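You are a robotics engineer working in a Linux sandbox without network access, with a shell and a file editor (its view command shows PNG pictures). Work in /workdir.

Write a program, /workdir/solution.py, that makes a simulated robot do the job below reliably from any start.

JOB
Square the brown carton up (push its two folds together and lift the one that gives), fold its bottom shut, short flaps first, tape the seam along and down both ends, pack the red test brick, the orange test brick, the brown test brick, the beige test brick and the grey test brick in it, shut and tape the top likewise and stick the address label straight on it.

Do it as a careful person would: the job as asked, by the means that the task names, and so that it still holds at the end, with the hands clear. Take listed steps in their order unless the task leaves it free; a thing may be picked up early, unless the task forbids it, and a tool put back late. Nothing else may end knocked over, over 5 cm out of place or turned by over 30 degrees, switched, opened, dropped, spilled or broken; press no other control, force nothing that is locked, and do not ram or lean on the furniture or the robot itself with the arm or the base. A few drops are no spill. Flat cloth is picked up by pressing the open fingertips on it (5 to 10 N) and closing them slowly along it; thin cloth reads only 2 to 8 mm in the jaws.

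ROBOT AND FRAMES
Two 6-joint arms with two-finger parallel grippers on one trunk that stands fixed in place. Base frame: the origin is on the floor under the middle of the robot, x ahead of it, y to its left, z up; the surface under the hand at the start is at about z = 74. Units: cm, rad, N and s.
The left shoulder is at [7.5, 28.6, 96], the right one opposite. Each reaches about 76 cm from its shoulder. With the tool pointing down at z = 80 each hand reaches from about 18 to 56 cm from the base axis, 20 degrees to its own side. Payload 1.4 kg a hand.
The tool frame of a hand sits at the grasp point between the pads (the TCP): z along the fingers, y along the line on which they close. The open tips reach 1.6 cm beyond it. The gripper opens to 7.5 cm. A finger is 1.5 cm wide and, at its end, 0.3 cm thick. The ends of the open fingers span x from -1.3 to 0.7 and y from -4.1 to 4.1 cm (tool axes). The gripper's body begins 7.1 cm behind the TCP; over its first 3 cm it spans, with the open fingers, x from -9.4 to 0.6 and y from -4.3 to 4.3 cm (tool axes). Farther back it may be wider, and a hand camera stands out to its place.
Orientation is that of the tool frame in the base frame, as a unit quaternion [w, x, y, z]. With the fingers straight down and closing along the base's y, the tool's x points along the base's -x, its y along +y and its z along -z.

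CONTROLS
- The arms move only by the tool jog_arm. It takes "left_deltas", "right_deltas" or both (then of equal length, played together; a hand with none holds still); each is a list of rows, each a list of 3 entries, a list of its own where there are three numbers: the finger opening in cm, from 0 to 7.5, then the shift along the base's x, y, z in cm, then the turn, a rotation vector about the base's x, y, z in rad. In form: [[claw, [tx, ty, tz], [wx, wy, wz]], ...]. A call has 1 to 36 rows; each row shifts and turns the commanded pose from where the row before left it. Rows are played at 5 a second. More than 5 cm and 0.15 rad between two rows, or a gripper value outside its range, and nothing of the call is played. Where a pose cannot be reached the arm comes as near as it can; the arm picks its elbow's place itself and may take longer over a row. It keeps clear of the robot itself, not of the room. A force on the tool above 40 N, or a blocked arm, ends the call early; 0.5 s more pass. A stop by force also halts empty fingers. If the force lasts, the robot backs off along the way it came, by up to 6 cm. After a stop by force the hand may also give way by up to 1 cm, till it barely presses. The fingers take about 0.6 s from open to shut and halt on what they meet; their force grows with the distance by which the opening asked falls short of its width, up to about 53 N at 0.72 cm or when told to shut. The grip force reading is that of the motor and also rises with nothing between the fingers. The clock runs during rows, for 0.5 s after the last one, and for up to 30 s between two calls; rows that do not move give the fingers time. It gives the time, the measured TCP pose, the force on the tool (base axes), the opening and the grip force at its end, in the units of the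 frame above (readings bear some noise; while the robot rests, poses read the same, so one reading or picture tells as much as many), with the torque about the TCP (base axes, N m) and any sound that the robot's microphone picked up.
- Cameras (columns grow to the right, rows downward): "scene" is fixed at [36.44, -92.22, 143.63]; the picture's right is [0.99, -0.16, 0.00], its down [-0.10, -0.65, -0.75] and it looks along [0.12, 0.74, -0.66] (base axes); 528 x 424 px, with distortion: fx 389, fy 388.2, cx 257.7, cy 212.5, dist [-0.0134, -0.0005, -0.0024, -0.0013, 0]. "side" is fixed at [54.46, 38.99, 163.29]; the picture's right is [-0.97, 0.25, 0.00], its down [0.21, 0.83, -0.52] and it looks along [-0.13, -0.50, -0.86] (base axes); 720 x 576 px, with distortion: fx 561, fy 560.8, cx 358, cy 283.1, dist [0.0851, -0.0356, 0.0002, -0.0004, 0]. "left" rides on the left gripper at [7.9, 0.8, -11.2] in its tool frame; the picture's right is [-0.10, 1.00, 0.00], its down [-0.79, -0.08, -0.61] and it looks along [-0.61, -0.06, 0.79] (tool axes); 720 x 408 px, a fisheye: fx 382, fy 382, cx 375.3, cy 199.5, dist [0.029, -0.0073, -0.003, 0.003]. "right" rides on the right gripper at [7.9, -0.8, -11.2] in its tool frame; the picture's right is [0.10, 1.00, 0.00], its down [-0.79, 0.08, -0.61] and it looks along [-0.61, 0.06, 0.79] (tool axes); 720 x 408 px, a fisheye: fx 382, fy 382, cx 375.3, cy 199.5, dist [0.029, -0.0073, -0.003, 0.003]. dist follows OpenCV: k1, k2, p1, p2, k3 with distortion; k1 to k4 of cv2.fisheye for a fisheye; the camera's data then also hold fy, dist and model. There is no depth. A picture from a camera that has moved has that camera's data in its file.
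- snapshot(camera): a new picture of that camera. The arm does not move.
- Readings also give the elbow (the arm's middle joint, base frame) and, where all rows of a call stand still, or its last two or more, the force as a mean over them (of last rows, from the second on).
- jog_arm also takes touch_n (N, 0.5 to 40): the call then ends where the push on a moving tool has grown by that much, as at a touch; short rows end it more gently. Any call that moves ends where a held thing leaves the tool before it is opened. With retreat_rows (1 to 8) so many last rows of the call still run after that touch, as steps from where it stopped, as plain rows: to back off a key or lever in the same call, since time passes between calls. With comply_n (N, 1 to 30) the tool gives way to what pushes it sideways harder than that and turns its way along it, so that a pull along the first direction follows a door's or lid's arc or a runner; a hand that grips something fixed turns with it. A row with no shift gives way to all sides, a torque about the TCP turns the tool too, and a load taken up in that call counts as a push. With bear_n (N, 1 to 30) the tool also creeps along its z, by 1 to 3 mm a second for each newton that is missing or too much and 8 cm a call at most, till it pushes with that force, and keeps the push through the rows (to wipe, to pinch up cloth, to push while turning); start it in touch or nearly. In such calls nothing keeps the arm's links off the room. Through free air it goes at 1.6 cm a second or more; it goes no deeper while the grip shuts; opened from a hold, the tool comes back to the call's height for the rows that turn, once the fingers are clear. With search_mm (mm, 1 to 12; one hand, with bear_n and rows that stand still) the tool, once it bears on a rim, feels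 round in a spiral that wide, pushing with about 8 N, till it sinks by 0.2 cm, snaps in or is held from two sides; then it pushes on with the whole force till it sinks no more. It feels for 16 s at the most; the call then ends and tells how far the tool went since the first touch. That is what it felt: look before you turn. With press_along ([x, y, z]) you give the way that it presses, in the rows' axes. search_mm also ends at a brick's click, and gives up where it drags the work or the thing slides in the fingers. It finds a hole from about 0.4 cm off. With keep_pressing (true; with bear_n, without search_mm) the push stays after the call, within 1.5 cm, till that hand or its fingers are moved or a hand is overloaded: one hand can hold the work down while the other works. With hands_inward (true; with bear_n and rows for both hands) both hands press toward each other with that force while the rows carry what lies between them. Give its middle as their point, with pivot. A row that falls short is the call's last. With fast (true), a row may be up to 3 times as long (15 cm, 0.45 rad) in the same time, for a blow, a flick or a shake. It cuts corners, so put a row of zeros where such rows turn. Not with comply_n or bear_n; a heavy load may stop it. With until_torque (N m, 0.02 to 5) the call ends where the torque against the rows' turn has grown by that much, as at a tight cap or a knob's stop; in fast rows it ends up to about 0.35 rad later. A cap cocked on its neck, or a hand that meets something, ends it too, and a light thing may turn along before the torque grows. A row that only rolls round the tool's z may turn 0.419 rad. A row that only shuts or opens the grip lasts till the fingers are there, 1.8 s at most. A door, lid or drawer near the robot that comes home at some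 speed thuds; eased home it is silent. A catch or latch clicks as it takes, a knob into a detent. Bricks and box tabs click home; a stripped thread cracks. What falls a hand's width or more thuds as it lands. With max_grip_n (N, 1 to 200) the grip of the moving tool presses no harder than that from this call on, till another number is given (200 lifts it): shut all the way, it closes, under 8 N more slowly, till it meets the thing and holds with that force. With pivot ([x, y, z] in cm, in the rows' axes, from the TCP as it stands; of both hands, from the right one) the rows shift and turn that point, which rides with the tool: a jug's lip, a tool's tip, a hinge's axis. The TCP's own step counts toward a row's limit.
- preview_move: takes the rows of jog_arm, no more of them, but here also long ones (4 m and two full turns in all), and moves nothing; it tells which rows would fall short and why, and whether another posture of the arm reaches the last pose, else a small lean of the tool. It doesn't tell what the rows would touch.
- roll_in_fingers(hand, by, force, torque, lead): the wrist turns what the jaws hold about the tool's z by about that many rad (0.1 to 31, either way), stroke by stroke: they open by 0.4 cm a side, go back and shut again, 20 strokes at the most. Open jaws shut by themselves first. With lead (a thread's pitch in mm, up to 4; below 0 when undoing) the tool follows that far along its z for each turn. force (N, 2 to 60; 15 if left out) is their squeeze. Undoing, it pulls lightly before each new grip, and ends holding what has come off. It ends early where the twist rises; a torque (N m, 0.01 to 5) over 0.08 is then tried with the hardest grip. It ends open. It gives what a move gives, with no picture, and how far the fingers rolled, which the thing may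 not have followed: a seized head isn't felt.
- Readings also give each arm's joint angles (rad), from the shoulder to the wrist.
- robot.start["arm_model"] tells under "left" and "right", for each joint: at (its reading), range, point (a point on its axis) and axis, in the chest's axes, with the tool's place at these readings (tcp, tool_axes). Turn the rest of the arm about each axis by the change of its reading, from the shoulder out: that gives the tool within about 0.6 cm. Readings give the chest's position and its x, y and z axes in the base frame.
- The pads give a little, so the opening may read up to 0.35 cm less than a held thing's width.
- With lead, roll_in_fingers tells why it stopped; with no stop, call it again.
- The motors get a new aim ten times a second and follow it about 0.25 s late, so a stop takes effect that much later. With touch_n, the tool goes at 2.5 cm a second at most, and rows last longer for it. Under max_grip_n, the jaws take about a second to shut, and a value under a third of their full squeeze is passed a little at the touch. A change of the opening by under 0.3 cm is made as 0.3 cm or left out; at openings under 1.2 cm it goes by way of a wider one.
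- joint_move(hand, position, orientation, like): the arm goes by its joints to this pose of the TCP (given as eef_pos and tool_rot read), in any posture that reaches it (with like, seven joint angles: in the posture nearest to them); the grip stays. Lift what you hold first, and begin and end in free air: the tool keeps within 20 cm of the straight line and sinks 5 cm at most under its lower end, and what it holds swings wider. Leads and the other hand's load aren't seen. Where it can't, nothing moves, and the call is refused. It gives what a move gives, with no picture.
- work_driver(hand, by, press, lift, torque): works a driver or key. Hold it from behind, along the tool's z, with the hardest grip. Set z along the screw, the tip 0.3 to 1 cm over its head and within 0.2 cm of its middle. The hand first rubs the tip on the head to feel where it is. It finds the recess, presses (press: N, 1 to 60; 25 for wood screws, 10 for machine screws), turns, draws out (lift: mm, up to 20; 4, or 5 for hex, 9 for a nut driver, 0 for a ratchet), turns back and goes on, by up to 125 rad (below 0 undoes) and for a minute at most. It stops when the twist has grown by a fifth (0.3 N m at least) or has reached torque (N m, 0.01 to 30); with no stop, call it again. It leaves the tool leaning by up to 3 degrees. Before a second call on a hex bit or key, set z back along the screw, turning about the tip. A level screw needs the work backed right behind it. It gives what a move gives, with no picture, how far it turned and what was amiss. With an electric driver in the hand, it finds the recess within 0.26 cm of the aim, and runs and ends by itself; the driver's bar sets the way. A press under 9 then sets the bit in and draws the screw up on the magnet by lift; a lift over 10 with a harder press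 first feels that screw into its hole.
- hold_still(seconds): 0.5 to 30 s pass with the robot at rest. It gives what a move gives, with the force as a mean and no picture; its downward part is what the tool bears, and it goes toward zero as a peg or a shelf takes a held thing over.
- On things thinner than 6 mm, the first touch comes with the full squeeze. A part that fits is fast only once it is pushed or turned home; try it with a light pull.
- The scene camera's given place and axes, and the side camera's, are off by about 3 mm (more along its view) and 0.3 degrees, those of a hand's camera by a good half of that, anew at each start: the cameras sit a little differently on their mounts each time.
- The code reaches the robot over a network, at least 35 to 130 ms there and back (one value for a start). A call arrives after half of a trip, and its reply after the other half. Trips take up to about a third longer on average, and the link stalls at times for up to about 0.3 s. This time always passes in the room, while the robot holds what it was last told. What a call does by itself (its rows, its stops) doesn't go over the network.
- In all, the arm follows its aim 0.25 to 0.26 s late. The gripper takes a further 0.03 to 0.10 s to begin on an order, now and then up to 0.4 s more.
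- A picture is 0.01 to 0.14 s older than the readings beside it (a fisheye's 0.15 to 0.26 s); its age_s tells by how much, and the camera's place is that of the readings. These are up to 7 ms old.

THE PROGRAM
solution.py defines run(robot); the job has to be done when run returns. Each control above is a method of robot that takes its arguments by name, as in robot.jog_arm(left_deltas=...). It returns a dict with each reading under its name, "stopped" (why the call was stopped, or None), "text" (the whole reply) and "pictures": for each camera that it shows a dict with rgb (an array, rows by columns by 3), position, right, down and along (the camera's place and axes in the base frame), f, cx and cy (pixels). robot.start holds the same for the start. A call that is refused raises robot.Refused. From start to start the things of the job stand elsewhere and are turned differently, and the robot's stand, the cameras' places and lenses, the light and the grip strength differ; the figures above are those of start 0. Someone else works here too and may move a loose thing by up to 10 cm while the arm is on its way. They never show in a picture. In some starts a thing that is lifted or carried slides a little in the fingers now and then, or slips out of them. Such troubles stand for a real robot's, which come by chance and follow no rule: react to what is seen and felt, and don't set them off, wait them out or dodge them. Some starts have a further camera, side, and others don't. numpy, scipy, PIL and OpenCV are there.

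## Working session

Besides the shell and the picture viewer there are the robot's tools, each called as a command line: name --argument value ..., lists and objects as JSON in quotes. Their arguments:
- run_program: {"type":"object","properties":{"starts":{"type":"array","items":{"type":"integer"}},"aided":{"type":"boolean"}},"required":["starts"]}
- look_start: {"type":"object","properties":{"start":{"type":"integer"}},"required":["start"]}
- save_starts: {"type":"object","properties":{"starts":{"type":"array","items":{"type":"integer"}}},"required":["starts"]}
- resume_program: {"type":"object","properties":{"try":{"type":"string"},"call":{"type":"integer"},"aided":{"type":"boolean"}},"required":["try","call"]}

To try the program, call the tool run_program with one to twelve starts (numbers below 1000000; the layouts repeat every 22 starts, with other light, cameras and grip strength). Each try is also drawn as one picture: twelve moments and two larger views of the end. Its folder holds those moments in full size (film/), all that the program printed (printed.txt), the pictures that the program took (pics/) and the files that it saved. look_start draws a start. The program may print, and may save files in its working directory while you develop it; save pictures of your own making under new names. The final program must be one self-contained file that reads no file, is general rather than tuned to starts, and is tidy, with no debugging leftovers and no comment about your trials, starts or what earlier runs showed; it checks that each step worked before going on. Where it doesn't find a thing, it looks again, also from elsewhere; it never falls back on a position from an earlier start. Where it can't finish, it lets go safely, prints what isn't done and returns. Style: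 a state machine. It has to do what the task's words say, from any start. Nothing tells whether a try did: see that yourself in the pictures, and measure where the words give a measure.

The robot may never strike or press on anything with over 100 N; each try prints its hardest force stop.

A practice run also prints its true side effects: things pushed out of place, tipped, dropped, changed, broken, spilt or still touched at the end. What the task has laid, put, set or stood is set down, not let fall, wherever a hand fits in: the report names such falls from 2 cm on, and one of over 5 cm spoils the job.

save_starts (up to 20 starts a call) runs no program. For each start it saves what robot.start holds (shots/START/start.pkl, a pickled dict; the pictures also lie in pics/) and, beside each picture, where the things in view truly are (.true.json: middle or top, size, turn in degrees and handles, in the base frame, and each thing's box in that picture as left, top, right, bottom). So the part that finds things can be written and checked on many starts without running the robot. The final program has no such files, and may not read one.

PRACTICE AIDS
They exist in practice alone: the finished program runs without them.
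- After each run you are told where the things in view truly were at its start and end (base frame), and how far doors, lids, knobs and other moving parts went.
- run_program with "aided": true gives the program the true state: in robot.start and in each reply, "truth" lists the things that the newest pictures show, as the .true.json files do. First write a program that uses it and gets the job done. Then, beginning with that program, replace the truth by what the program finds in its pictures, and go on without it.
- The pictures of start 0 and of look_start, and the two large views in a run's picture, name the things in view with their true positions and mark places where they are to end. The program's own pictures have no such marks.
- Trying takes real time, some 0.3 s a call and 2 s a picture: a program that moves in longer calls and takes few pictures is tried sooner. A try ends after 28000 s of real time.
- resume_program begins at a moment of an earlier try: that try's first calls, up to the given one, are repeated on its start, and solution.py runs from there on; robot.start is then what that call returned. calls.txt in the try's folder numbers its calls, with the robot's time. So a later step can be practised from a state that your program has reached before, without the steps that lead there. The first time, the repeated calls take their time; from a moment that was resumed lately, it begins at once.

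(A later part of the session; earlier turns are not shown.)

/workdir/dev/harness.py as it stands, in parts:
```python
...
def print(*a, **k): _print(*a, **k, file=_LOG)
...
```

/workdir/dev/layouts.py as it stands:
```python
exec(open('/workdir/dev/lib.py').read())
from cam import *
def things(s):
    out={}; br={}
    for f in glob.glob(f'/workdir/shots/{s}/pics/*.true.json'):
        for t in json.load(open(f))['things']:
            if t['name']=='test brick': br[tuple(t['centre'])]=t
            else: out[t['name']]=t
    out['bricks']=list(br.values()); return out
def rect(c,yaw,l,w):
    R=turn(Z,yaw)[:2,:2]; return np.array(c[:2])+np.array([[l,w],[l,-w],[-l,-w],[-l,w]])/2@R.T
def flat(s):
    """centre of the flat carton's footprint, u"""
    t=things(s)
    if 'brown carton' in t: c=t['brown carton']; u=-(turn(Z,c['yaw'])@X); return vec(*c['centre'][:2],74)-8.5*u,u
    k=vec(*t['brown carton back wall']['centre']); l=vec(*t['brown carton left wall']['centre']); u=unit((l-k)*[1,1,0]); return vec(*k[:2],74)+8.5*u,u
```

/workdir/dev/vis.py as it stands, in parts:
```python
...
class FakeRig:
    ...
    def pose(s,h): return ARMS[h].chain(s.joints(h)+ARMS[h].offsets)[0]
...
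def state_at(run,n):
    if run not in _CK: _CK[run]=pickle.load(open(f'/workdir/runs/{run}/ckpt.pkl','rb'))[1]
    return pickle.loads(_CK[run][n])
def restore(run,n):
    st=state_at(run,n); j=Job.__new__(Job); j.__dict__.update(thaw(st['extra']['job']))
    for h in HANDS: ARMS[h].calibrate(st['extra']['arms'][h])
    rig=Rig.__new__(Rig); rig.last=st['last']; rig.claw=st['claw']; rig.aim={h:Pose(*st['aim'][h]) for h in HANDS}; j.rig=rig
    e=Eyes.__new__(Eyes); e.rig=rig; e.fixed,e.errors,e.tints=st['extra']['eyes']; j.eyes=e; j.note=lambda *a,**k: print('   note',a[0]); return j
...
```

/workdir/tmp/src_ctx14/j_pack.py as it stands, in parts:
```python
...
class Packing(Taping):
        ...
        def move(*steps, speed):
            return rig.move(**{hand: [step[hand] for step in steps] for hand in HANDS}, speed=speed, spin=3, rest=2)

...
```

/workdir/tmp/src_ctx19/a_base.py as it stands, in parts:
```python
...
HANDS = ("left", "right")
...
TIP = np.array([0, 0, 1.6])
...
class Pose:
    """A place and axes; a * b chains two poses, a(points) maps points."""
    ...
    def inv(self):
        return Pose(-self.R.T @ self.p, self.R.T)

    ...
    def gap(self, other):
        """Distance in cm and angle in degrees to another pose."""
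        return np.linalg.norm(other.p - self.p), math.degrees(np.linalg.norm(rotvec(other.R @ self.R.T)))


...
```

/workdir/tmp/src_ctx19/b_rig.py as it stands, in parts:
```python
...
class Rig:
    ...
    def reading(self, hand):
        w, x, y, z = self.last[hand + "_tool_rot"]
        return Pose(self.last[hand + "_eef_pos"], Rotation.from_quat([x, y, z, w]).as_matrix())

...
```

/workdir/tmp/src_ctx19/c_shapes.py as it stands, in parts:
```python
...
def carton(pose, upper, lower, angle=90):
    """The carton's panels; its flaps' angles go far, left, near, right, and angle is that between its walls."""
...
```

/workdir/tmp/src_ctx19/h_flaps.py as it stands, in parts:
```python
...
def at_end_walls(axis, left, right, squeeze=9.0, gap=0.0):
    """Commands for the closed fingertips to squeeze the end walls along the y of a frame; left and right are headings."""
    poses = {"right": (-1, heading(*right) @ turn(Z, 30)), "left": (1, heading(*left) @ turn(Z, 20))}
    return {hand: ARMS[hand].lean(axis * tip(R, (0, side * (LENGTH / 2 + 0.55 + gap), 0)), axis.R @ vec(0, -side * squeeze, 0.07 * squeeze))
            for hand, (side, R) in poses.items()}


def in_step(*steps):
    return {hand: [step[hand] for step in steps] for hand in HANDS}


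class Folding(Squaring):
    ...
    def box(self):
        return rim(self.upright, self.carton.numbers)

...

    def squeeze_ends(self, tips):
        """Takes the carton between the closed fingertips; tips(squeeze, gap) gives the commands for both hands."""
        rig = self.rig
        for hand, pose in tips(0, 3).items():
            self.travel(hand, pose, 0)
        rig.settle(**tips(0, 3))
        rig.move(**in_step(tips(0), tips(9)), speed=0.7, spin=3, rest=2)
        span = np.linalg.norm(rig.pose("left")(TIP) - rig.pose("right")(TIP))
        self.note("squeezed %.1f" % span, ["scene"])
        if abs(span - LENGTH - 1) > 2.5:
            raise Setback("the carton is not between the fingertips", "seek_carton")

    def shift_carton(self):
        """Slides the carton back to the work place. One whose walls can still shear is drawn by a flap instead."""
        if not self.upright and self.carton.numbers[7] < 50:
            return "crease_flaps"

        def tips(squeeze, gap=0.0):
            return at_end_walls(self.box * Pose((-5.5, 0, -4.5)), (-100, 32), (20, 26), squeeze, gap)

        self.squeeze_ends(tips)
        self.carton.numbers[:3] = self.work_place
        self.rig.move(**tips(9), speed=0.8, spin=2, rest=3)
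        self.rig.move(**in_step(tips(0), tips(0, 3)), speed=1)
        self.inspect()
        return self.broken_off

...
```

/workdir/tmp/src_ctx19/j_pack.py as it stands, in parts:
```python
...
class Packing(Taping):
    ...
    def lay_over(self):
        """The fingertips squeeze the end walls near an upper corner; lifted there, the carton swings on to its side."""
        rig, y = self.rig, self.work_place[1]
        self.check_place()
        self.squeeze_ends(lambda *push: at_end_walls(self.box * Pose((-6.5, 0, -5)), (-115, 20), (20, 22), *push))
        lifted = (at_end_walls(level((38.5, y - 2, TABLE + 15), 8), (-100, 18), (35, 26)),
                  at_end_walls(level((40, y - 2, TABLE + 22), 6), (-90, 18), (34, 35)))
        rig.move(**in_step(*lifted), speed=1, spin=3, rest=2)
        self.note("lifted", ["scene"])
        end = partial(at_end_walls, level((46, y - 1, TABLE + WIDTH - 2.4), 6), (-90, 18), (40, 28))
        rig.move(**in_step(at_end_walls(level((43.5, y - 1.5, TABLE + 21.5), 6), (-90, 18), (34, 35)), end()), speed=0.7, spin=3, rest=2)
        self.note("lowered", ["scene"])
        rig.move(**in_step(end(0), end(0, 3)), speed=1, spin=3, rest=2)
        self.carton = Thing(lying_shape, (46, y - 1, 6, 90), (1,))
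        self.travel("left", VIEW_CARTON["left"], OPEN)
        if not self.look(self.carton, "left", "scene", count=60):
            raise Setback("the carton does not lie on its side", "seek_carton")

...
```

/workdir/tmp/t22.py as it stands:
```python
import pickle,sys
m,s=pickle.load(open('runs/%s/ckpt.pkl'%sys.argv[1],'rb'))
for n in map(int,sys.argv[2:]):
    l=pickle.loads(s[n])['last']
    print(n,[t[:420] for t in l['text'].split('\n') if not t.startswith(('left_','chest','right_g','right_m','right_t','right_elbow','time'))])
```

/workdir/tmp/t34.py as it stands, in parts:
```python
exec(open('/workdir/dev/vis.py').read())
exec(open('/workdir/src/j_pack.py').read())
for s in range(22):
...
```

```bash
cd /workdir && for r in 080_start284 080_start266 080_start276 080_start279; do echo "--- $r"; grep -E "^#|started|bridged|tape seen|label on top|gun home|follow|travel|rips H|rips C|squeezed|corner|astride" runs/$r/log.txt | grep -v "heard: \(rip\|snap\)[a-z, ]*\( // stops so far: [0-9]*\)\?$" | grep -v "w[0-9.]* stops so far: [0-9]*$" | sed -E 's/; carton.*//; s/stops so far: [0-9]+//; s/   TRUE //' | cut -c1-210; done
```

```text
--- 080_start284
#147 follow [ 41.5 -26.8  23.2] tip [-1.9 -3.3  3.9] fbf 56; lbf 94; lw 88; rbf 93
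#148 follow [ 41.7 -26.6  23.2] tip [-2.  -3.4  0.3] fbf 90; ftf 3; lbf 94; lw 89; rbf 93
#164 squeezed 25.2 fbf 53; lbf 94; lw 88; rbf 93
#180 astride [ 0.5 -8.3  0.1] kbf 90; fbf 90; lbf 94; lw 88; rbf 93
#186 corner [0.  0.2 0.8] kbf 90; fbf 90; lbf 94; lw 88; rbf 93
#239 rips Counter({'rip': 3, 'snap': 1}) kbf 90; fbf 90; lbf 94; lw 88; rbf 93
#256 tape seen [0.45 0.42 0.41 0.76 0.78 0.78] [0.73 0.73 0.73 0.72 0.72 0.73 0.7  0.71 0.68 0.68 0.71] kbf 90; fbf 90; lbf 94; lw 88; rbf 93
#260 squeezed 25.1 fbf 90; lbf 93; lw 88; rbf 93
#420 t924 jog r p[ 41.6  -2.  101.5] F[6. 4. 4.] w6.48 right hand out of reach, approached as far as the arm can: row 5 (row 5: joint 4 at its end (1 is at the shoulder); short by 0.6 cm and 0.035 rad)
#421 t926 jog r p[ 40.2   0.8 101.9] F[5. 5. 4.] w6.48 right hand out of reach, approached as far as the arm can: row 4 (row 4: joint 4 at its end (1 is at the shoulder); short by 0.7 cm and 0.035 rad)
#422 t927 jog r p[ 38.4   4.3 102.3] F[-4. -6. -4.] w6.48 right hand out of reach, approached as far as the arm can: row 5 (row 5: joint 4 at its end (1 is at the shoulder); short by 1.1 cm and 0.07 rad)
#474 bridged kbf 90; fbf 90; lbf 90; ltf 104; lw 89
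#476 started w0.27 1.1 kbf 90; fbf 90; ftf 32; lbf 90; ltf 105; lw 89
#477 started w0.27 1.1 kbf 90; fbf 90; ftf 58; lbf 90; ltf 106; lw 89
#482 follow [ 44.6 -25.6  30.4] tip [-2.3 -2.6  3.9] ktf 57; ftf 50; lbf 90; ltf 88; lw 89; rtf 88
#483 follow [ 44.7 -25.5  30.5] tip [-2.1 -2.8  0.2] kbf 90; ktf 90; ftf 50; ltf 90; lw 89; rtf 90
#495 astride [ 0.  -8.1 -0. ] ktf 90; ftf 90; ltf 90; lw 89; rbf 90; rtf 90
#501 corner [-0.1  0.2  0.7] ktf 90; ftf 90; lbf 90; ltf 90; lw 89; rbf 90; rtf 90
#513 t1143 jog r p[ 37.  -66.1  76.1] F[ 0. -1.  0.] w2.19 stopped in row 3 (left hand): the held thing left the tool; the commanded pose is now the measured one
#554 rips Counter({'rip': 4, 'snap': 2}) ktf 90; ftf 90; lbf 90; ltf 90; lw 89
#572 tape seen [0.36 0.31 0.32  inf  inf  inf] [0.74 0.73 0.7  0.7  0.71 0.7  0.71 0.73 0.75 0.76 0.69] ktf 90; ftf 90; ltf 90; lw 89; rtf 90
#628 label on top [3.6 0.8 0.2] ktf 90; ftf 90; ltf 90; lw 89; rtf 90
#628 gun home [0. 0. 0.] 1.5 ktf 90; ftf 90; ltf 90; lw 89; rtf 90
--- 080_start266
#189 follow [ 43.2 -26.6  24.8] tip [-2.7 -3.2  3.7] fbf 57; lbf 91; lw 88; rbf 95
#190 follow [ 43.4 -26.3  25. ] tip [-2.8 -3.4  0.2] fbf 90; lbf 91; lw 89; rbf 95
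#205 t456 jog l p[ 29.4 -17.6  92.1] F[-3. 10. -2.] w0.00 | r p[ 42.2 -42.3  89.2] F[  5. -11.   0.] w0.00  // stopped in row 17 (left hand): the arm was blocked (hand on something outside); the commanded pose 
#205 squeezed 26.2 fbf 53; lbf 91; lw 88; rbf 95
#222 astride [ 0.3 -8.1 -0.1] kbf 90; fbf 90; lbf 91; lw 88; rbf 95
#227 corner [ 0.2 -0.   0.3] kbf 90; fbf 90; lbf 91; lw 88; rbf 95
#280 rips Counter({'rip': 3, 'snap': 1}) kbf 90; fbf 90; lbf 91; lw 88; rbf 95
#297 tape seen [0.38 0.42 0.37 0.73 0.73 0.74] [0.69 0.68 0.67 0.67 0.67 0.54 0.69 0.68 0.65 0.66 0.69] kbf 90; fbf 90; lbf 91; lw 88; rbf 95
#301 t685 jog l p[ 28.5 -18.7  91.6] F[-3.  7. -2.] w0.00 | r p[ 43.7 -42.9  88.7] F[ 4. -9. -0.] w0.00  // stopped in row 16 (left hand): the arm was blocked (hand on something outside); the commanded pose is 
#301 squeezed 25.9 fbf 90; lbf 91; lw 88; rbf 95
#380 t854 jog r p[33.9 10.9 96.9] F[-3. -5. -2.] w6.47 right hand out of reach, approached as far as the arm can: row 25 (row 25: joint 4 at its end (1 is at the shoulder); short by 1.1 cm and 0.07 rad) // 
#387 t864 jog r p[32.1 12.3 81.7] F[ 1. -0. -1.] w0.00  // stopped in row 4 (right hand): the held thing left the tool; the commanded pose is now the measured one
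#389 travel left -1.7 via 0 kbf 90; fbf 90; lbf 90; lw 88
#390 t870 jog l p[ 33.6  25.9 101.6] F[-0.  1. -1.] w7.49 left hand out of reach, approached as far as the arm can: row 16 (row 16: the arm would meet the other arm; short by 1.5 cm and 0.052 rad) // 
#390 travel left -1.7 via 0 kbf 90; fbf 90; lbf 90; lw 88
#391 t871 jog l p[ 33.6  25.9 101.6] F[-0.  0. -1.] w7.49 left hand out of reach, approached as far as the arm can: row 1 (row 1: the arm would meet the other arm; short by 1.0 cm and 0.035 rad) // 
#391 travel left -1.7 via 0 kbf 90; fbf 90; lbf 90; lw 88
#392 t872 jog l p[ 33.6  25.9 101.6] F[-1.  1. -1.] w7.49 left hand out of reach, approached as far as the arm can: row 1 (row 1: the arm would meet the other arm; short by 1.0 cm and 0.035 rad) // 
#393 travel right 0.3 via 0 kbf 90; fbf 90; lbf 90; lw 88
#394 t883 jog r p[34.  10.1 83.6] F[4. 9. 0.] w7.49 right hand out of reach, approached as far as the arm can: row 4 (row 4: the arm would meet the other arm; short by 0.5 cm and 0.035 rad) // 
#394 travel right 0.1 via 0 kbf 90; fbf 90; lbf 90; lw 88
#395 t887 jog r p[34.  10.  83.6] F[3. 6. 0.] w7.49 right hand out of reach, approached as far as the arm can: row 1 (row 1: the arm would meet the other arm; short by 1.0 cm and 0.07 rad) // 
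#395 travel right -0.0 via 0 kbf 90; fbf 90; lbf 90; lw 88
#396 t891 jog r p[34.  10.  83.6] F[3. 6. 0.] w7.49 right hand out of reach, approached as far as the arm can: row 1 (row 1: the arm would meet the other arm; short by 1.0 cm and 0.07 rad) // 
#396 travel left -2.7 via 0 kbf 90; fbf 90; lbf 90; lw 88
#397 t894 jog l p[ 34.4  25.8 102.6] F[ 1.  1. -1.] w7.49 left hand out of reach, approached as far as the arm can: row 9 (row 9: the arm would meet the other arm; short by 0.8 cm and 0.087 rad) // 
#397 travel left -2.7 via 0 kbf 90; fbf 90; lbf 90; lw 88
#398 t894 jog l p[ 34.4  25.8 102.6] F[ 2.  1. -0.] w7.49 left hand out of reach, approached as far as the arm can: row 1 (row 1: the arm would meet the other arm; short by 0.8 cm and 0.087 rad) // 
#398 travel left -2.7 via 0 kbf 90; fbf 90; lbf 90; lw 88
#399 t895 jog l p[ 34.4  25.8 102.6] F[ 1.  1. -0.] w7.49 left hand out of reach, approached as far as the arm can: row 1 (row 1: the arm would meet the other arm; short by 0.7 cm and 0.087 rad) // 
#399 travel left 1.3 via 1 kbf 90; fbf 90; lbf 90; lw 88
#481 travel right 1.4 via 1 kbf 90; rbf 90
#533 bridged kbf 90; fbf 90; lbf 90; ltf 108; lw 88
#535 started w0.26 1.1 kbf 90; fbf 90; ftf 31; lbf 90; ltf 108; lw 88
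#536 started w0.26 1.0 kbf 90; fbf 90; ftf 56; lbf 90; ltf 109; lw 88
#541 follow [ 45.2 -25.8  31.6] tip [-2.2 -2.7  3.6] ktf 59; ftf 48; lbf 90; ltf 88; lw 89; rtf 88
#542 follow [ 45.4 -25.6  31.8] tip [-2.4 -3.   0. ] kbf 90; ktf 90; ftf 48; ltf 90; lw 89; rtf 90
#554 astride [-0.1 -8.1 -0.2] ktf 90; ftf 90; ltf 90; lw 89; rbf 90; rtf 90
#560 corner [ 0.1 -0.  -0. ] ktf 90; ftf 90; lbf 90; ltf 90; lw 89; rbf 90; rtf 90
#613 rips Counter({'rip': 3, 'snap': 2}) ktf 90; ftf 90; lbf 90; ltf 90; lw 89
#631 tape seen [0.29 0.27 0.3   inf  inf  inf] [0.74 0.75 0.73 0.73 0.76 0.74 0.74 0.72 0.76 0.73 0.76] ktf 90; ftf 90; ltf 90; lw 89; rtf 90
#678 label on top [4.4 0.4 0.2] ktf 90; ftf 90; ltf 90; lw 89; rtf 90
#678 gun home [0. 0. 0.] 1.5 ktf 90; ftf 90; ltf 90; lw 89; rtf 90
--- 080_start276
#175 squeezed 24.9 lbf 91; lw 88; rbf 87
#196 follow [ 43.6 -26.7  33.8] tip [-2.4 -3.1  3.9] fbf 56; lbf 91; lw 88; rbf 87
#197 follow [ 43.6 -26.7  33.6] tip [-2.4 -3.3  0.2] fbf 90; ftf 3; lbf 91; lw 90; rbf 90
#210 astride [ 0.1 -8.3 -0.1] kbf 90; fbf 90; lbf 91; lw 88; rbf 90
#216 corner [-0.2  0.2  0.6] kbf 90; fbf 90; lbf 91; lw 88; rbf 91
#271 rips Counter({'rip': 3, 'snap': 1}) kbf 90; fbf 90; lbf 91; lw 88; rbf 90
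#288 tape seen [0.32 0.31 0.28 0.85 0.85 0.83] [0.67 0.65 0.64 0.64 0.49 0.55 0.62 0.62 0.65 0.68 0.7 ] kbf 90; fbf 90; lbf 91; lw 88; rbf 90
#292 squeezed 24.9 fbf 90; lbf 91; lw 88; rbf 90
#345 t759 jog r p[ 32.6  10.4 103.6] F[-1. -4. -2.] w6.48 right hand out of reach, approached as far as the arm can: row 21 (row 21: joint 4 at its end (1 is at the shoulder); short by 0.7 cm and 0.035 rad)
#367 t809 jog r p[ 43.8  -1.5 102.9] F[-3. -5. -3.] w6.97 right hand out of reach, approached as far as the arm can: row 14 (row 14: joint 4 at its end (1 is at the shoulder); short by 1.2 cm and 0.07 rad)
#446 t962 jog r p[ 47.1 -15.7  98.7] F[-8. -2. -3.] w6.46 right hand out of reach, approached as far as the arm can: row 6 (row 6: joint 4 at its end (1 is at the shoulder); short by 1.9 cm and 0.07 rad)
#500 bridged kbf 90; fbf 90; ftf -3; lbf 90; ltf 113; lw 88
#502 started w0.26 0.6 kbf 90; fbf 90; ftf 32; lbf 90; ltf 113; lw 88
#503 started w0.26 0.5 kbf 90; fbf 90; ftf 57; lbf 90; ltf 113; lw 88
#508 follow [ 44.5 -25.8  33. ] tip [-2.  -2.4  3.4] ktf 60; ftf 49; lbf 90; ltf 88; lw 89; rtf 89
#509 follow [ 44.8 -25.6  33.3] tip [-2.2 -2.6 -0. ] kbf 90; ktf 90; ftf 49; ltf 90; lw 89; rtf 90
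#521 astride [-0.  -8.  -0.2] ktf 90; ftf 90; ltf 90; lw 89; rbf 90; rtf 90
#527 corner [0.2 0.2 0.4] ktf 90; ftf 90; lbf 90; ltf 90; lw 89; rbf 90; rtf 90
#582 rips Counter({'rip': 3, 'snap': 2}) ktf 90; ftf 90; lbf 90; ltf 90; lw 89
#600 tape seen [0.25 0.26 0.23  inf  inf  inf] [0.77 0.75 0.73 0.72 0.71 0.7  0.71 0.7  0.72 0.75 0.69] ktf 90; ftf 90; ltf 90; lw 89; rtf 90
#647 label on top [3.7 0.1 0. ] ktf 90; ftf 90; ltf 90; lw 89; rtf 90
#647 gun home [0. 0. 0.] 1.5 ktf 90; ftf 90; ltf 90; lw 89; rtf 90
--- 080_start279
#98 t218 jog r p[ 39.9 -75.3  83. ] F[-0.  0. -0.] w0.00 stopped in row 9 (right hand): the held thing left the tool; the commanded pose is now the measured one
#172 follow [ 41.9 -26.6  23.2] tip [-2.4 -3.2  3.9] fbf 56; lbf 91; lw 88; rbf 93
#173 follow [ 42.2 -26.4  23.6] tip [-2.6 -3.4  0.1] fbf 90; lbf 91; lw 88; rbf 93
#189 squeezed 24.9 fbf 53; lbf 91; lw 88; rbf 93
#205 astride [ 0.  -8.2 -0.2] kbf 90; fbf 90; lbf 91; lw 88; rbf 93
#209 corner [0.1 0.1 0. ] kbf 90; fbf 90; lbf 91; lw 88; rbf 93
#263 rips Counter({'rip': 3, 'snap': 1}) kbf 90; fbf 90; lbf 91; lw 88
#280 tape seen [0.25 0.24 0.17 0.8  0.78 0.77] [0.73 0.6  0.61 0.61 0.51 0.55 0.62 0.64 0.67 0.7  0.73] kbf 90; fbf 90; lbf 91; lw 88; rbf 93
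#284 squeezed 25.0 fbf 90; lbf 91; lw 88; rbf 93
#331 t740 jog r p[ 36.2   8.9 103.6] F[6. 7. 1.] w6.50 right hand out of reach, approached as far as the arm can: row 21 (row 21: joint 4 at its end (1 is at the shoulder); short by 1.0 cm and 0.052 rad)
#332 t742 jog r p[ 32.2  11.9 104.2] F[-4. -5. -4.] w6.50 right hand out of reach, approached as far as the arm can: row 3 (row 3: joint 4 at its end (1 is at the shoulder); short by 1.0 cm and 0.052 rad)
#467 bridged kbf 90; fbf 90; ftf -4; lbf 90; ltf 110; lw 88
#469 started w0.25 0.7 kbf 90; fbf 90; ftf 31; lbf 90; ltf 110; lw 88
#470 started w0.25 0.6 kbf 90; fbf 90; ftf 55; lbf 90; ltf 110; lw 88
#475 follow [ 45.4 -25.4  32.9] tip [-2.2 -2.5  3.6] ktf 58; ftf 48; lbf 90; ltf 88; lw 89; rtf 88
#476 follow [ 45.7 -25.3  33.3] tip [-2.5 -2.7 -0. ] kbf 90; ktf 90; ftf 48; ltf 90; lw 89; rtf 90
#491 t1100 jog l p[ 33.  -16.5  81.4] F[-6.  8. -5.] w0.00 | r p[ 48.2 -40.2  80.8] F[ 4. -7.  2.] w0.00  // stopped in row 18 (left hand): the arm was blocked (hand on something outside); the commanded pose is
#491 squeezed 26.8 kbf 90; lbf 90; ltf 88; lw 89; rbf 90; rtf 88
#493 t1104 jog l p[ 32.  -16.9  81.3] F[-6. 13. -2.] w0.00 | r p[ 46.2 -41.8  81. ] F[ 9. -9. -4.] w0.00  // stopped in row 14 (left hand): the arm was blocked (hand on something outside); the commanded pose is
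#508 astride [-0.3 -8.1 -0.5] ktf 90; ftf 90; ltf 90; lw 89; rbf 90; rtf 90
#513 corner [-0.   0.2 -0.1] ktf 90; ftf 90; lbf 90; ltf 90; lw 89; rbf 90; rtf 90
#568 rips Counter({'rip': 4, 'snap': 2}) ktf 90; ftf 90; lbf 90; ltf 90; lw 89
#585 tape seen [0.31 0.3  0.29  inf  inf  inf] [0.76 0.78 0.7  0.71 0.71 0.69 0.7  0.7  0.73 0.75 0.68] ktf 90; ltf 90; lw 89; rtf 90
#632 label on top [4.5 0.6 0.5] ktf 90; ltf 90; lw 89; rtf 90
#632 gun home [0. 0. 0.] 1.5 ktf 90; ltf 90; lw 89; rtf 90
```

```bash
cd /workdir && sed -n 80,140p dev/vis.py; python3 tmp/t22.py 080_start266 204 205 206 300 301 302 | cut -c1-600;  python3 tmp/t22.py 080_start279 490 491 492 493 494 | cut -c1-600; sed -n '/^== lay_over/,/^== stand_upright/p' runs/080_start266/log.txt | cut -c1-250
```

```text
    P=np.vstack([a(b.points) for a,b in parts]); return (shot.sample(shot.free,shot.project(P)[None])>.9).mean()

def dry_standing(s,upright,dy=0):
    j,r=dry_job(s,**VIEW_CARTON); j.upright=upright; j.gun.numbers=vec(*PARKING[1]); r.width=lambda h:1
    j.carton=Thing(partial(standing_shape,upright),(*(j.work_place+(0,dy,0)),90,*SPREAD),(8,15,15,15,15))
    if upright: j.bricks={}
    return j,r
def names():
    n=len(finger_balls(0)); return ['fin']*n+['body']*12+['neck']*2+['stalk']*6+['cam']+['wr0','wr1','wr2','pitch']+['fore']*6+['upper']*7
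def closest(L,R,wl=0,wr=0):
    a,b=arm_balls('left',L,wl),arm_balls('right',R,wr); d=np.linalg.norm(a[:,None,:3]-b[None,:,:3],axis=2)-a[:,None,3]-b[None,:,3]; i,k=np.unravel_index(d.argmin(),d.shape); N=names(); return '%.1f %s-%s'%(d.min(),N[i],N[k])

_H=open('/workdir/dev/harness.py').read(); _C=open('/workdir/dev/common.py').read(); exec(_C[_C.index('def freeze'):_C.index('def make_job')])
_CK={}
def state_at(run,n):
    if run not in _CK: _CK[run]=pickle.load(open(f'/workdir/runs/{run}/ckpt.pkl','rb'))[1]
    return pickle.loads(_CK[run][n])
def restore(run,n):
    st=state_at(run,n); j=Job.__new__(Job); j.__dict__.update(thaw(st['extra']['job']))
    for h in HANDS: ARMS[h].calibrate(st['extra']['arms'][h])
    rig=Rig.__new__(Rig); rig.last=st['last']; rig.claw=st['claw']; rig.aim={h:Pose(*st['aim'][h]) for h in HANDS}; j.rig=rig
    e=Eyes.__new__(Eyes); e.rig=rig; e.fixed,e.errors,e.tints=st['extra']['eyes']; j.eyes=e; j.note=lambda *a,**k: print('   note',a[0]); return j
def pic_path(run,n):
    snaps=[int(l.split()[0]) for l in open(f'/workdir/runs/{run}/calls.txt') if 'snapshot' in l]
    pics=sorted(glob.glob(f'/workdir/runs/{run}/pics/*.png'),key=lambda p:int(p.split('/')[-1].split('_')[0]))
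    return pics[snaps.index(n)-len(snaps)]
def shots_at(run,*ns):
    j=restore(run,ns[0]); out=[]
    for n in ns:
        p=pic_path(run,n); out.append(j.eyes.develop(p.split('_')[-1][:-4],picture(p)))
    return j,out

def spring_force(run,n,hand,at=None):
    """force at the fingertips from the joints' deflection, in the carton's frame"""
    j=restore(run,n); st=state_at(run,n); arm=NOMINAL[hand]; q=j.rig.joints(hand); cmd=arm.solve(Pose(*st['sent'][hand]))[0]-Rig.SAG
    tool,axes,pts=arm.chain(q); p=tool(TIP) if at is None else (tool*j.gun_grip.inv()).p; J=np.cross(axes,p-pts); dq=cmd-q
    w=1/(Rig.FRICTION*Arm.SPRINGS); F=np.linalg.lstsq(J*w[:,None],dq*Arm.SPRINGS*w,rcond=None)[0]
    return j.box.R.T@F, dq, Pose(*st['sent'][hand]).gap(j.rig.reading(hand)), j.box.R.T@j.rig.force(hand), j.box.inv()(j.rig.pose(hand)(TIP))
204 ['right_eef_pos: [43.17, -45.07, 89.07]', 'right_wrist_force: [0.1, -1.9, 0.1]', 'right_joint angles: [-0.73, 0.536, 0.0, 1.761, 0.684, 0.447, -0.852]', "right joints allow a turn about the tool's z of: [2.967, -1.222]"]
205 ['right_eef_pos: [42.21, -42.32, 89.2]', 'right_wrist_force: [0.5, -0.1, -0.9]', 'right_joint angles: [-0.688, 0.424, 0.0, 1.929, 0.538, 0.468, -0.77]', "left joints allow a turn about the tool's z of: [1.571, -2.443]", "right joints allow a turn about the tool's z of: [2.967, -1.222]", 'stops so far: 1', 'stopped in row 17 (left hand): the arm was blocked (hand on something outside); the commanded pose is now the measured one']
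206 ['right_eef_pos: [42.21, -42.32, 89.2]', 'right_wrist_force: [0.5, -0.1, -0.9]', 'right_joint angles: [-0.688, 0.424, 0.0, 1.929, 0.538, 0.468, -0.77]', "left joints allow a turn about the tool's z of: [1.571, -2.443]", "right joints allow a turn about the tool's z of: [2.967, -1.222]", 'stops so far: 1', 'stopped in row 17 (left hand): the arm was blocked (hand on something outside); the commanded pose is now the measured one']
300 ['right_eef_pos: [45.25, -45.47, 88.64]', 'right_wrist_force: [-1.4, 4.3, 0.5]', 'right_joint angles: [-0.716, 0.733, 0.0, 1.489, 0.981, 0.372, -1.101]', "right joints allow a turn about the tool's z of: [3.316, -0.873]", 'stops so far: 1']
301 ['right_eef_pos: [43.69, -42.94, 88.67]', 'right_wrist_force: [0.2, -1.2, -0.4]', 'right_joint angles: [-0.691, 0.616, 0.0, 1.684, 0.846, 0.374, -1.061]', "left joints allow a turn about the tool's z of: [1.571, -2.443]", "right joints allow a turn about the tool's z of: [3.316, -0.873]", 'stops so far: 2', 'stopped in row 16 (left hand): the arm was blocked (hand on something outside); the commanded pose is now the measured one']
302 ['right_eef_pos: [43.69, -42.94, 88.67]', 'right_wrist_force: [0.2, -1.2, -0.4]', 'right_joint angles: [-0.691, 0.616, 0.0, 1.684, 0.846, 0.374, -1.061]', "left joints allow a turn about the tool's z of: [1.571, -2.443]", "right joints allow a turn about the tool's z of: [3.316, -0.873]", 'stops so far: 2', 'stopped in row 16 (left hand): the arm was blocked (hand on something outside); the commanded pose is now the measured one']
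490 ['right_eef_pos: [49.46, -42.53, 80.92]', 'right_wrist_force: [-1.6, -0.2, 1.6]', 'right_joint angles: [-0.583, 0.887, 0.0, 1.501, 0.634, 0.449, -0.946]', "right joints allow a turn about the tool's z of: [3.142, -1.047]"]
491 ['right_eef_pos: [48.25, -40.2, 80.78]', 'right_wrist_force: [-0.8, 0.7, -0.4]', 'right_joint angles: [-0.548, 0.787, 0.0, 1.695, 0.452, 0.471, -0.878]', "left joints allow a turn about the tool's z of: [1.571, -2.443]", "right joints allow a turn about the tool's z of: [2.967, -1.222]", 'stops so far: 1', 'stopped in row 18 (left hand): the arm was blocked (hand on something outside); the commanded pose is now the measured one']
492 ['right_eef_pos: [48.25, -40.2, 80.78]', 'right_wrist_force: [-0.8, 0.7, -0.4]', 'right_joint angles: [-0.548, 0.787, 0.0, 1.695, 0.452, 0.471, -0.878]', "left joints allow a turn about the tool's z of: [1.571, -2.443]", "right joints allow a turn about the tool's z of: [2.967, -1.222]", 'stops so far: 1', 'stopped in row 18 (left hand): the arm was blocked (hand on something outside); the commanded pose is now the measured one']
493 ['right_eef_pos: [46.15, -41.78, 80.95]', 'right_wrist_force: [-0.7, 0.3, 0.5]', 'right_joint angles: [-0.611, 0.763, 0.0, 1.737, 0.517, 0.449, -1.007]', "left joints allow a turn about the tool's z of: [1.571, -2.443]", "right joints allow a turn about the tool's z of: [3.142, -1.047]", 'stops so far: 2', 'stopped in row 14 (left hand): the arm was blocked (hand on something outside); the commanded pose is now the measured one']
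494 ['right_eef_pos: [46.31, -43.26, 80.97]', 'right_wrist_force: [-3.4, 4.9, 1.0]', 'right_joint angles: [-0.637, 0.853, 0.0, 1.564, 0.731, 0.452, -1.037]', "left joints allow a turn about the tool's z of: [1.571, -1.222]", "right joints allow a turn about the tool's z of: [3.142, -0.873]", 'stops so far: 2']
== lay_over t671 from #297 real 1180 cpu 68
#298 t676 jog r p[ 45.5 -45.5  88. ] F[-1.  0.  2.] w0.00 stops so far: 1
#299 t680 jog l p[ 26.8 -16.4  91.7] F[2. 0. 1.] w0.00 stops so far: 1
#300 t680 jog r p[ 45.2 -45.5  88.6] F[-1.  4.  0.] w0.00 stops so far: 1
#301 t685 jog l p[ 28.5 -18.7  91.6] F[-3.  7. -2.] w0.00 | r p[ 43.7 -42.9  88.7] F[ 4. -9. -0.] w0.00 stops so far: 2 // stopped in row 16 (left hand): the arm was blocked (hand on something outside); the commanded pose is now the measured one
   TRUE #301 squeezed 25.9 fbf 90; lbf 91; lw 88; rbf 95; carton [35.9, -31.5, 87.6] yaw -59.0 tilt 90
#303 t689 jog l p[ 38.  -15.  102.7] F[ 2.  9. -4.] w0.00 | r p[ 40.2 -41.2  97.1] F[  0. -10.  -4.] w0.00 stops so far: 2
   TRUE #303 lifted fbf 90; lbf 90; lw 88; rbf 94; carton [40.6, -28.6, 99.0] yaw -89.0 tilt 171
#305 t694 jog l p[ 44.4 -13.9  96.4] F[-6. 13.  3.] w0.00 | r p[ 46.4 -40.3  91. ] F[-4. -4.  1.] w0.00 stops so far: 2
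   TRUE #305 lowered fbf 90; lbf 90; lw 88; rbf 93; carton [47.0, -27.4, 93.1] yaw -90.0 tilt 172
#307 t696 jog l p[ 43.2 -11.1  94.2] F[ 5. -4. -2.] w0.00 | r p[ 46.9 -43.8  90.5] F[-3.  6. -0.] w0.00 stops so far: 2
#308 t700 jog l p[ 36.8   2.3 109. ] F[ 2. -2. -0.] w7.46 stops so far: 2
   look [(309, 'left'), (310, 'scene')] lying_shape True 175/197 [ 46.4 -27.4   1.7  91.8] moved [ 0.4 -0.4 -4.3]
== stand_upright t700 from #310 real 1224 cpu 69
```

```bash
cd /workdir && cat > tmp/t82.py <<'E'
exec(open('/workdir/dev/vis.py').read())
for run,n,ns in (('080_start266',300,(301,303,305)),('080_start284',259,(260,262,264)),('080_start279',490,(491,493)),('080_start276',174,(175,177))):
    j=restore(run,n)
    for name,f in (('lay',lambda *p: at_end_walls(j.box * Pose((-6.5, 0, -5)), (-115, 20), (20, 22), *p)),('shift',lambda *p: at_end_walls(j.box * Pose((-5.5, 0, -4.5)), (-100, 32), (20, 26), *p))):
        print(run,name,[(h,np.round(f(0)[h].gap(f(9)[h]),1)) for h in HANDS])
    for m in ns:
        st=state_at(run,m); k=restore(run,m)
        print('  ',m,[(h,np.round(Pose(*st['sent'][h]).gap(k.rig.reading(h)),1), j.box.inv()(k.rig.pose(h)(TIP)).round(1)) for h in HANDS])
E
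python3 tmp/t82.py
```

```text
080_start266 lay [('left', array([ 5.7, 11.2])), ('right', array([ 4.2, 12.9]))]
080_start266 shift [('left', array([ 6.5, 12.5])), ('right', array([ 4.6, 13.3]))]
   301 [('left', array([0., 0.]), array([-6.2, 13.1, -5.2])), ('right', array([0., 0.]), array([ -6.5, -12.8,  -4.9]))]
   303 [('left', array([3.8, 5.4]), array([ 3.6, 10.9,  6. ])), ('right', array([4.1, 8.6]), array([-8.8, -9.9,  3.4]))]
   305 [('left', array([3.3, 6.1]), array([ 9.5,  8.6, -0.2])), ('right', array([3.6, 8.7]), array([ -2.8, -12.2,  -2.7]))]
080_start284 lay [('left', array([ 5.8, 11.2])), ('right', array([ 4.3, 12.9]))]
080_start284 shift [('left', array([ 6.6, 12.6])), ('right', array([ 4.6, 13.3]))]
   260 [('left', array([ 6.9, 11.6]), array([-6. , 12.5, -4.3])), ('right', array([ 4.1, 12.6]), array([ -6.4, -12.5,  -4.7]))]
   262 [('left', array([4.9, 7.5]), array([ 1.9, 11.8,  3.9])), ('right', array([4. , 8.8]), array([ -9.1, -10.2,   3.4]))]
   264 [('left', array([3.9, 8.4]), array([ 8. ,  9.5, -2.3])), ('right', array([3.3, 8.1]), array([ -3.3, -12.1,  -2.9]))]
080_start279 lay [('left', array([ 6.4, 12. ])), ('right', array([ 4.7, 13.7]))]
080_start279 shift [('left', array([ 7.4, 13.4])), ('right', array([ 5.1, 14.1]))]
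   491 [('left', array([0., 0.]), array([-5.3, 13.4, -5. ])), ('right', array([0., 0.]), array([ -5.3, -13.3,  -4.8]))]
   493 [('left', array([0., 0.]), array([-6.3, 13.7, -5. ])), ('right', array([0., 0.]), array([ -7.8, -13.4,  -4.6]))]
080_start276 lay [('left', array([ 5.3, 11. ])), ('right', array([ 4.4, 13.1]))]
080_start276 shift [('left', array([ 6.5, 12.7])), ('right', array([ 4.7, 13.4]))]
   175 [('left', array([ 7.1, 13.8]), array([-5.4, 12.3, -3.4])), ('right', array([ 4.6, 14.6]), array([ -5.4, -12.6,  -3.5]))]
   177 [('left', array([ 6.1, 12. ]), array([-6.3, 11.6, -3. ])), ('right', array([ 4.4, 14.2]), array([ -1.7, -12.9,  -3.7]))]
```

```bash
cd /workdir && python3 - <<'E'
p='src/h_flaps.py'; s=open(p).read()
s=s.replace('''    def squeeze_ends(self, tips):
        """Takes the carton between the closed fingertips; tips(squeeze, gap) gives the commands for both hands."""''','''    def squeeze_ends(self, tips, force):
        """Takes the carton between the closed fingertips; tips(force, gap) gives the commands for both hands."""''')
s=s.replace('''        rig.move(**in_step(tips(0), tips(9)), speed=0.7, spin=3, rest=2)
''','''        if not rig.move(**in_step(tips(0), tips(force)), speed=0.7, spin=3, rest=2):
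            rig.move(**tips(0.7 * force), speed=0.7, spin=3, rest=2)
''')
s=s.replace('''        self.squeeze_ends(tips)
        self.carton.numbers[:3] = self.work_place
        self.rig.move(**tips(9), speed=0.8, spin=2, rest=3)''','''        self.squeeze_ends(tips, 8)
        self.carton.numbers[:3] = self.work_place
        self.rig.move(**tips(8), speed=0.8, spin=2, rest=3)''')
open(p,'w').write(s)
p='src/j_pack.py'; s=open(p).read()
s=s.replace('''(-115, 20), (20, 22), *push))''','''(-115, 20), (20, 22), *push), 9)''')
open(p,'w').write(s)
E
python3 tmp/t41.py 2>&1 | cut -c1-100; dev/x < <(sed 's/fails=6/fails=12/' tmp/full.py)
```

```text
4 0 both 30/9/7|right o 99/45/4|left ov 25/26/2|inspect 29/3/4|pinched 49/11/20|follow  70/25/12|fol
5 0 both 30/3/7|right o 99/45/5|left ov 29/27/2|inspect 30/3/4|pinched 49/10/20|follow  60/17/12|fol
4 1 both 30/10/7|right o 99/59/5|left ov 10/33/2|inspect 12/3/4|pinched 49/14/20|bridged 99/-3/8|sta
5 1 both 30/9/8|right o 99/58/5|left ov 20/40/2|inspect 21/3/4|pinched 49/13/20|bridged 99/-6/8|star
built e80
```

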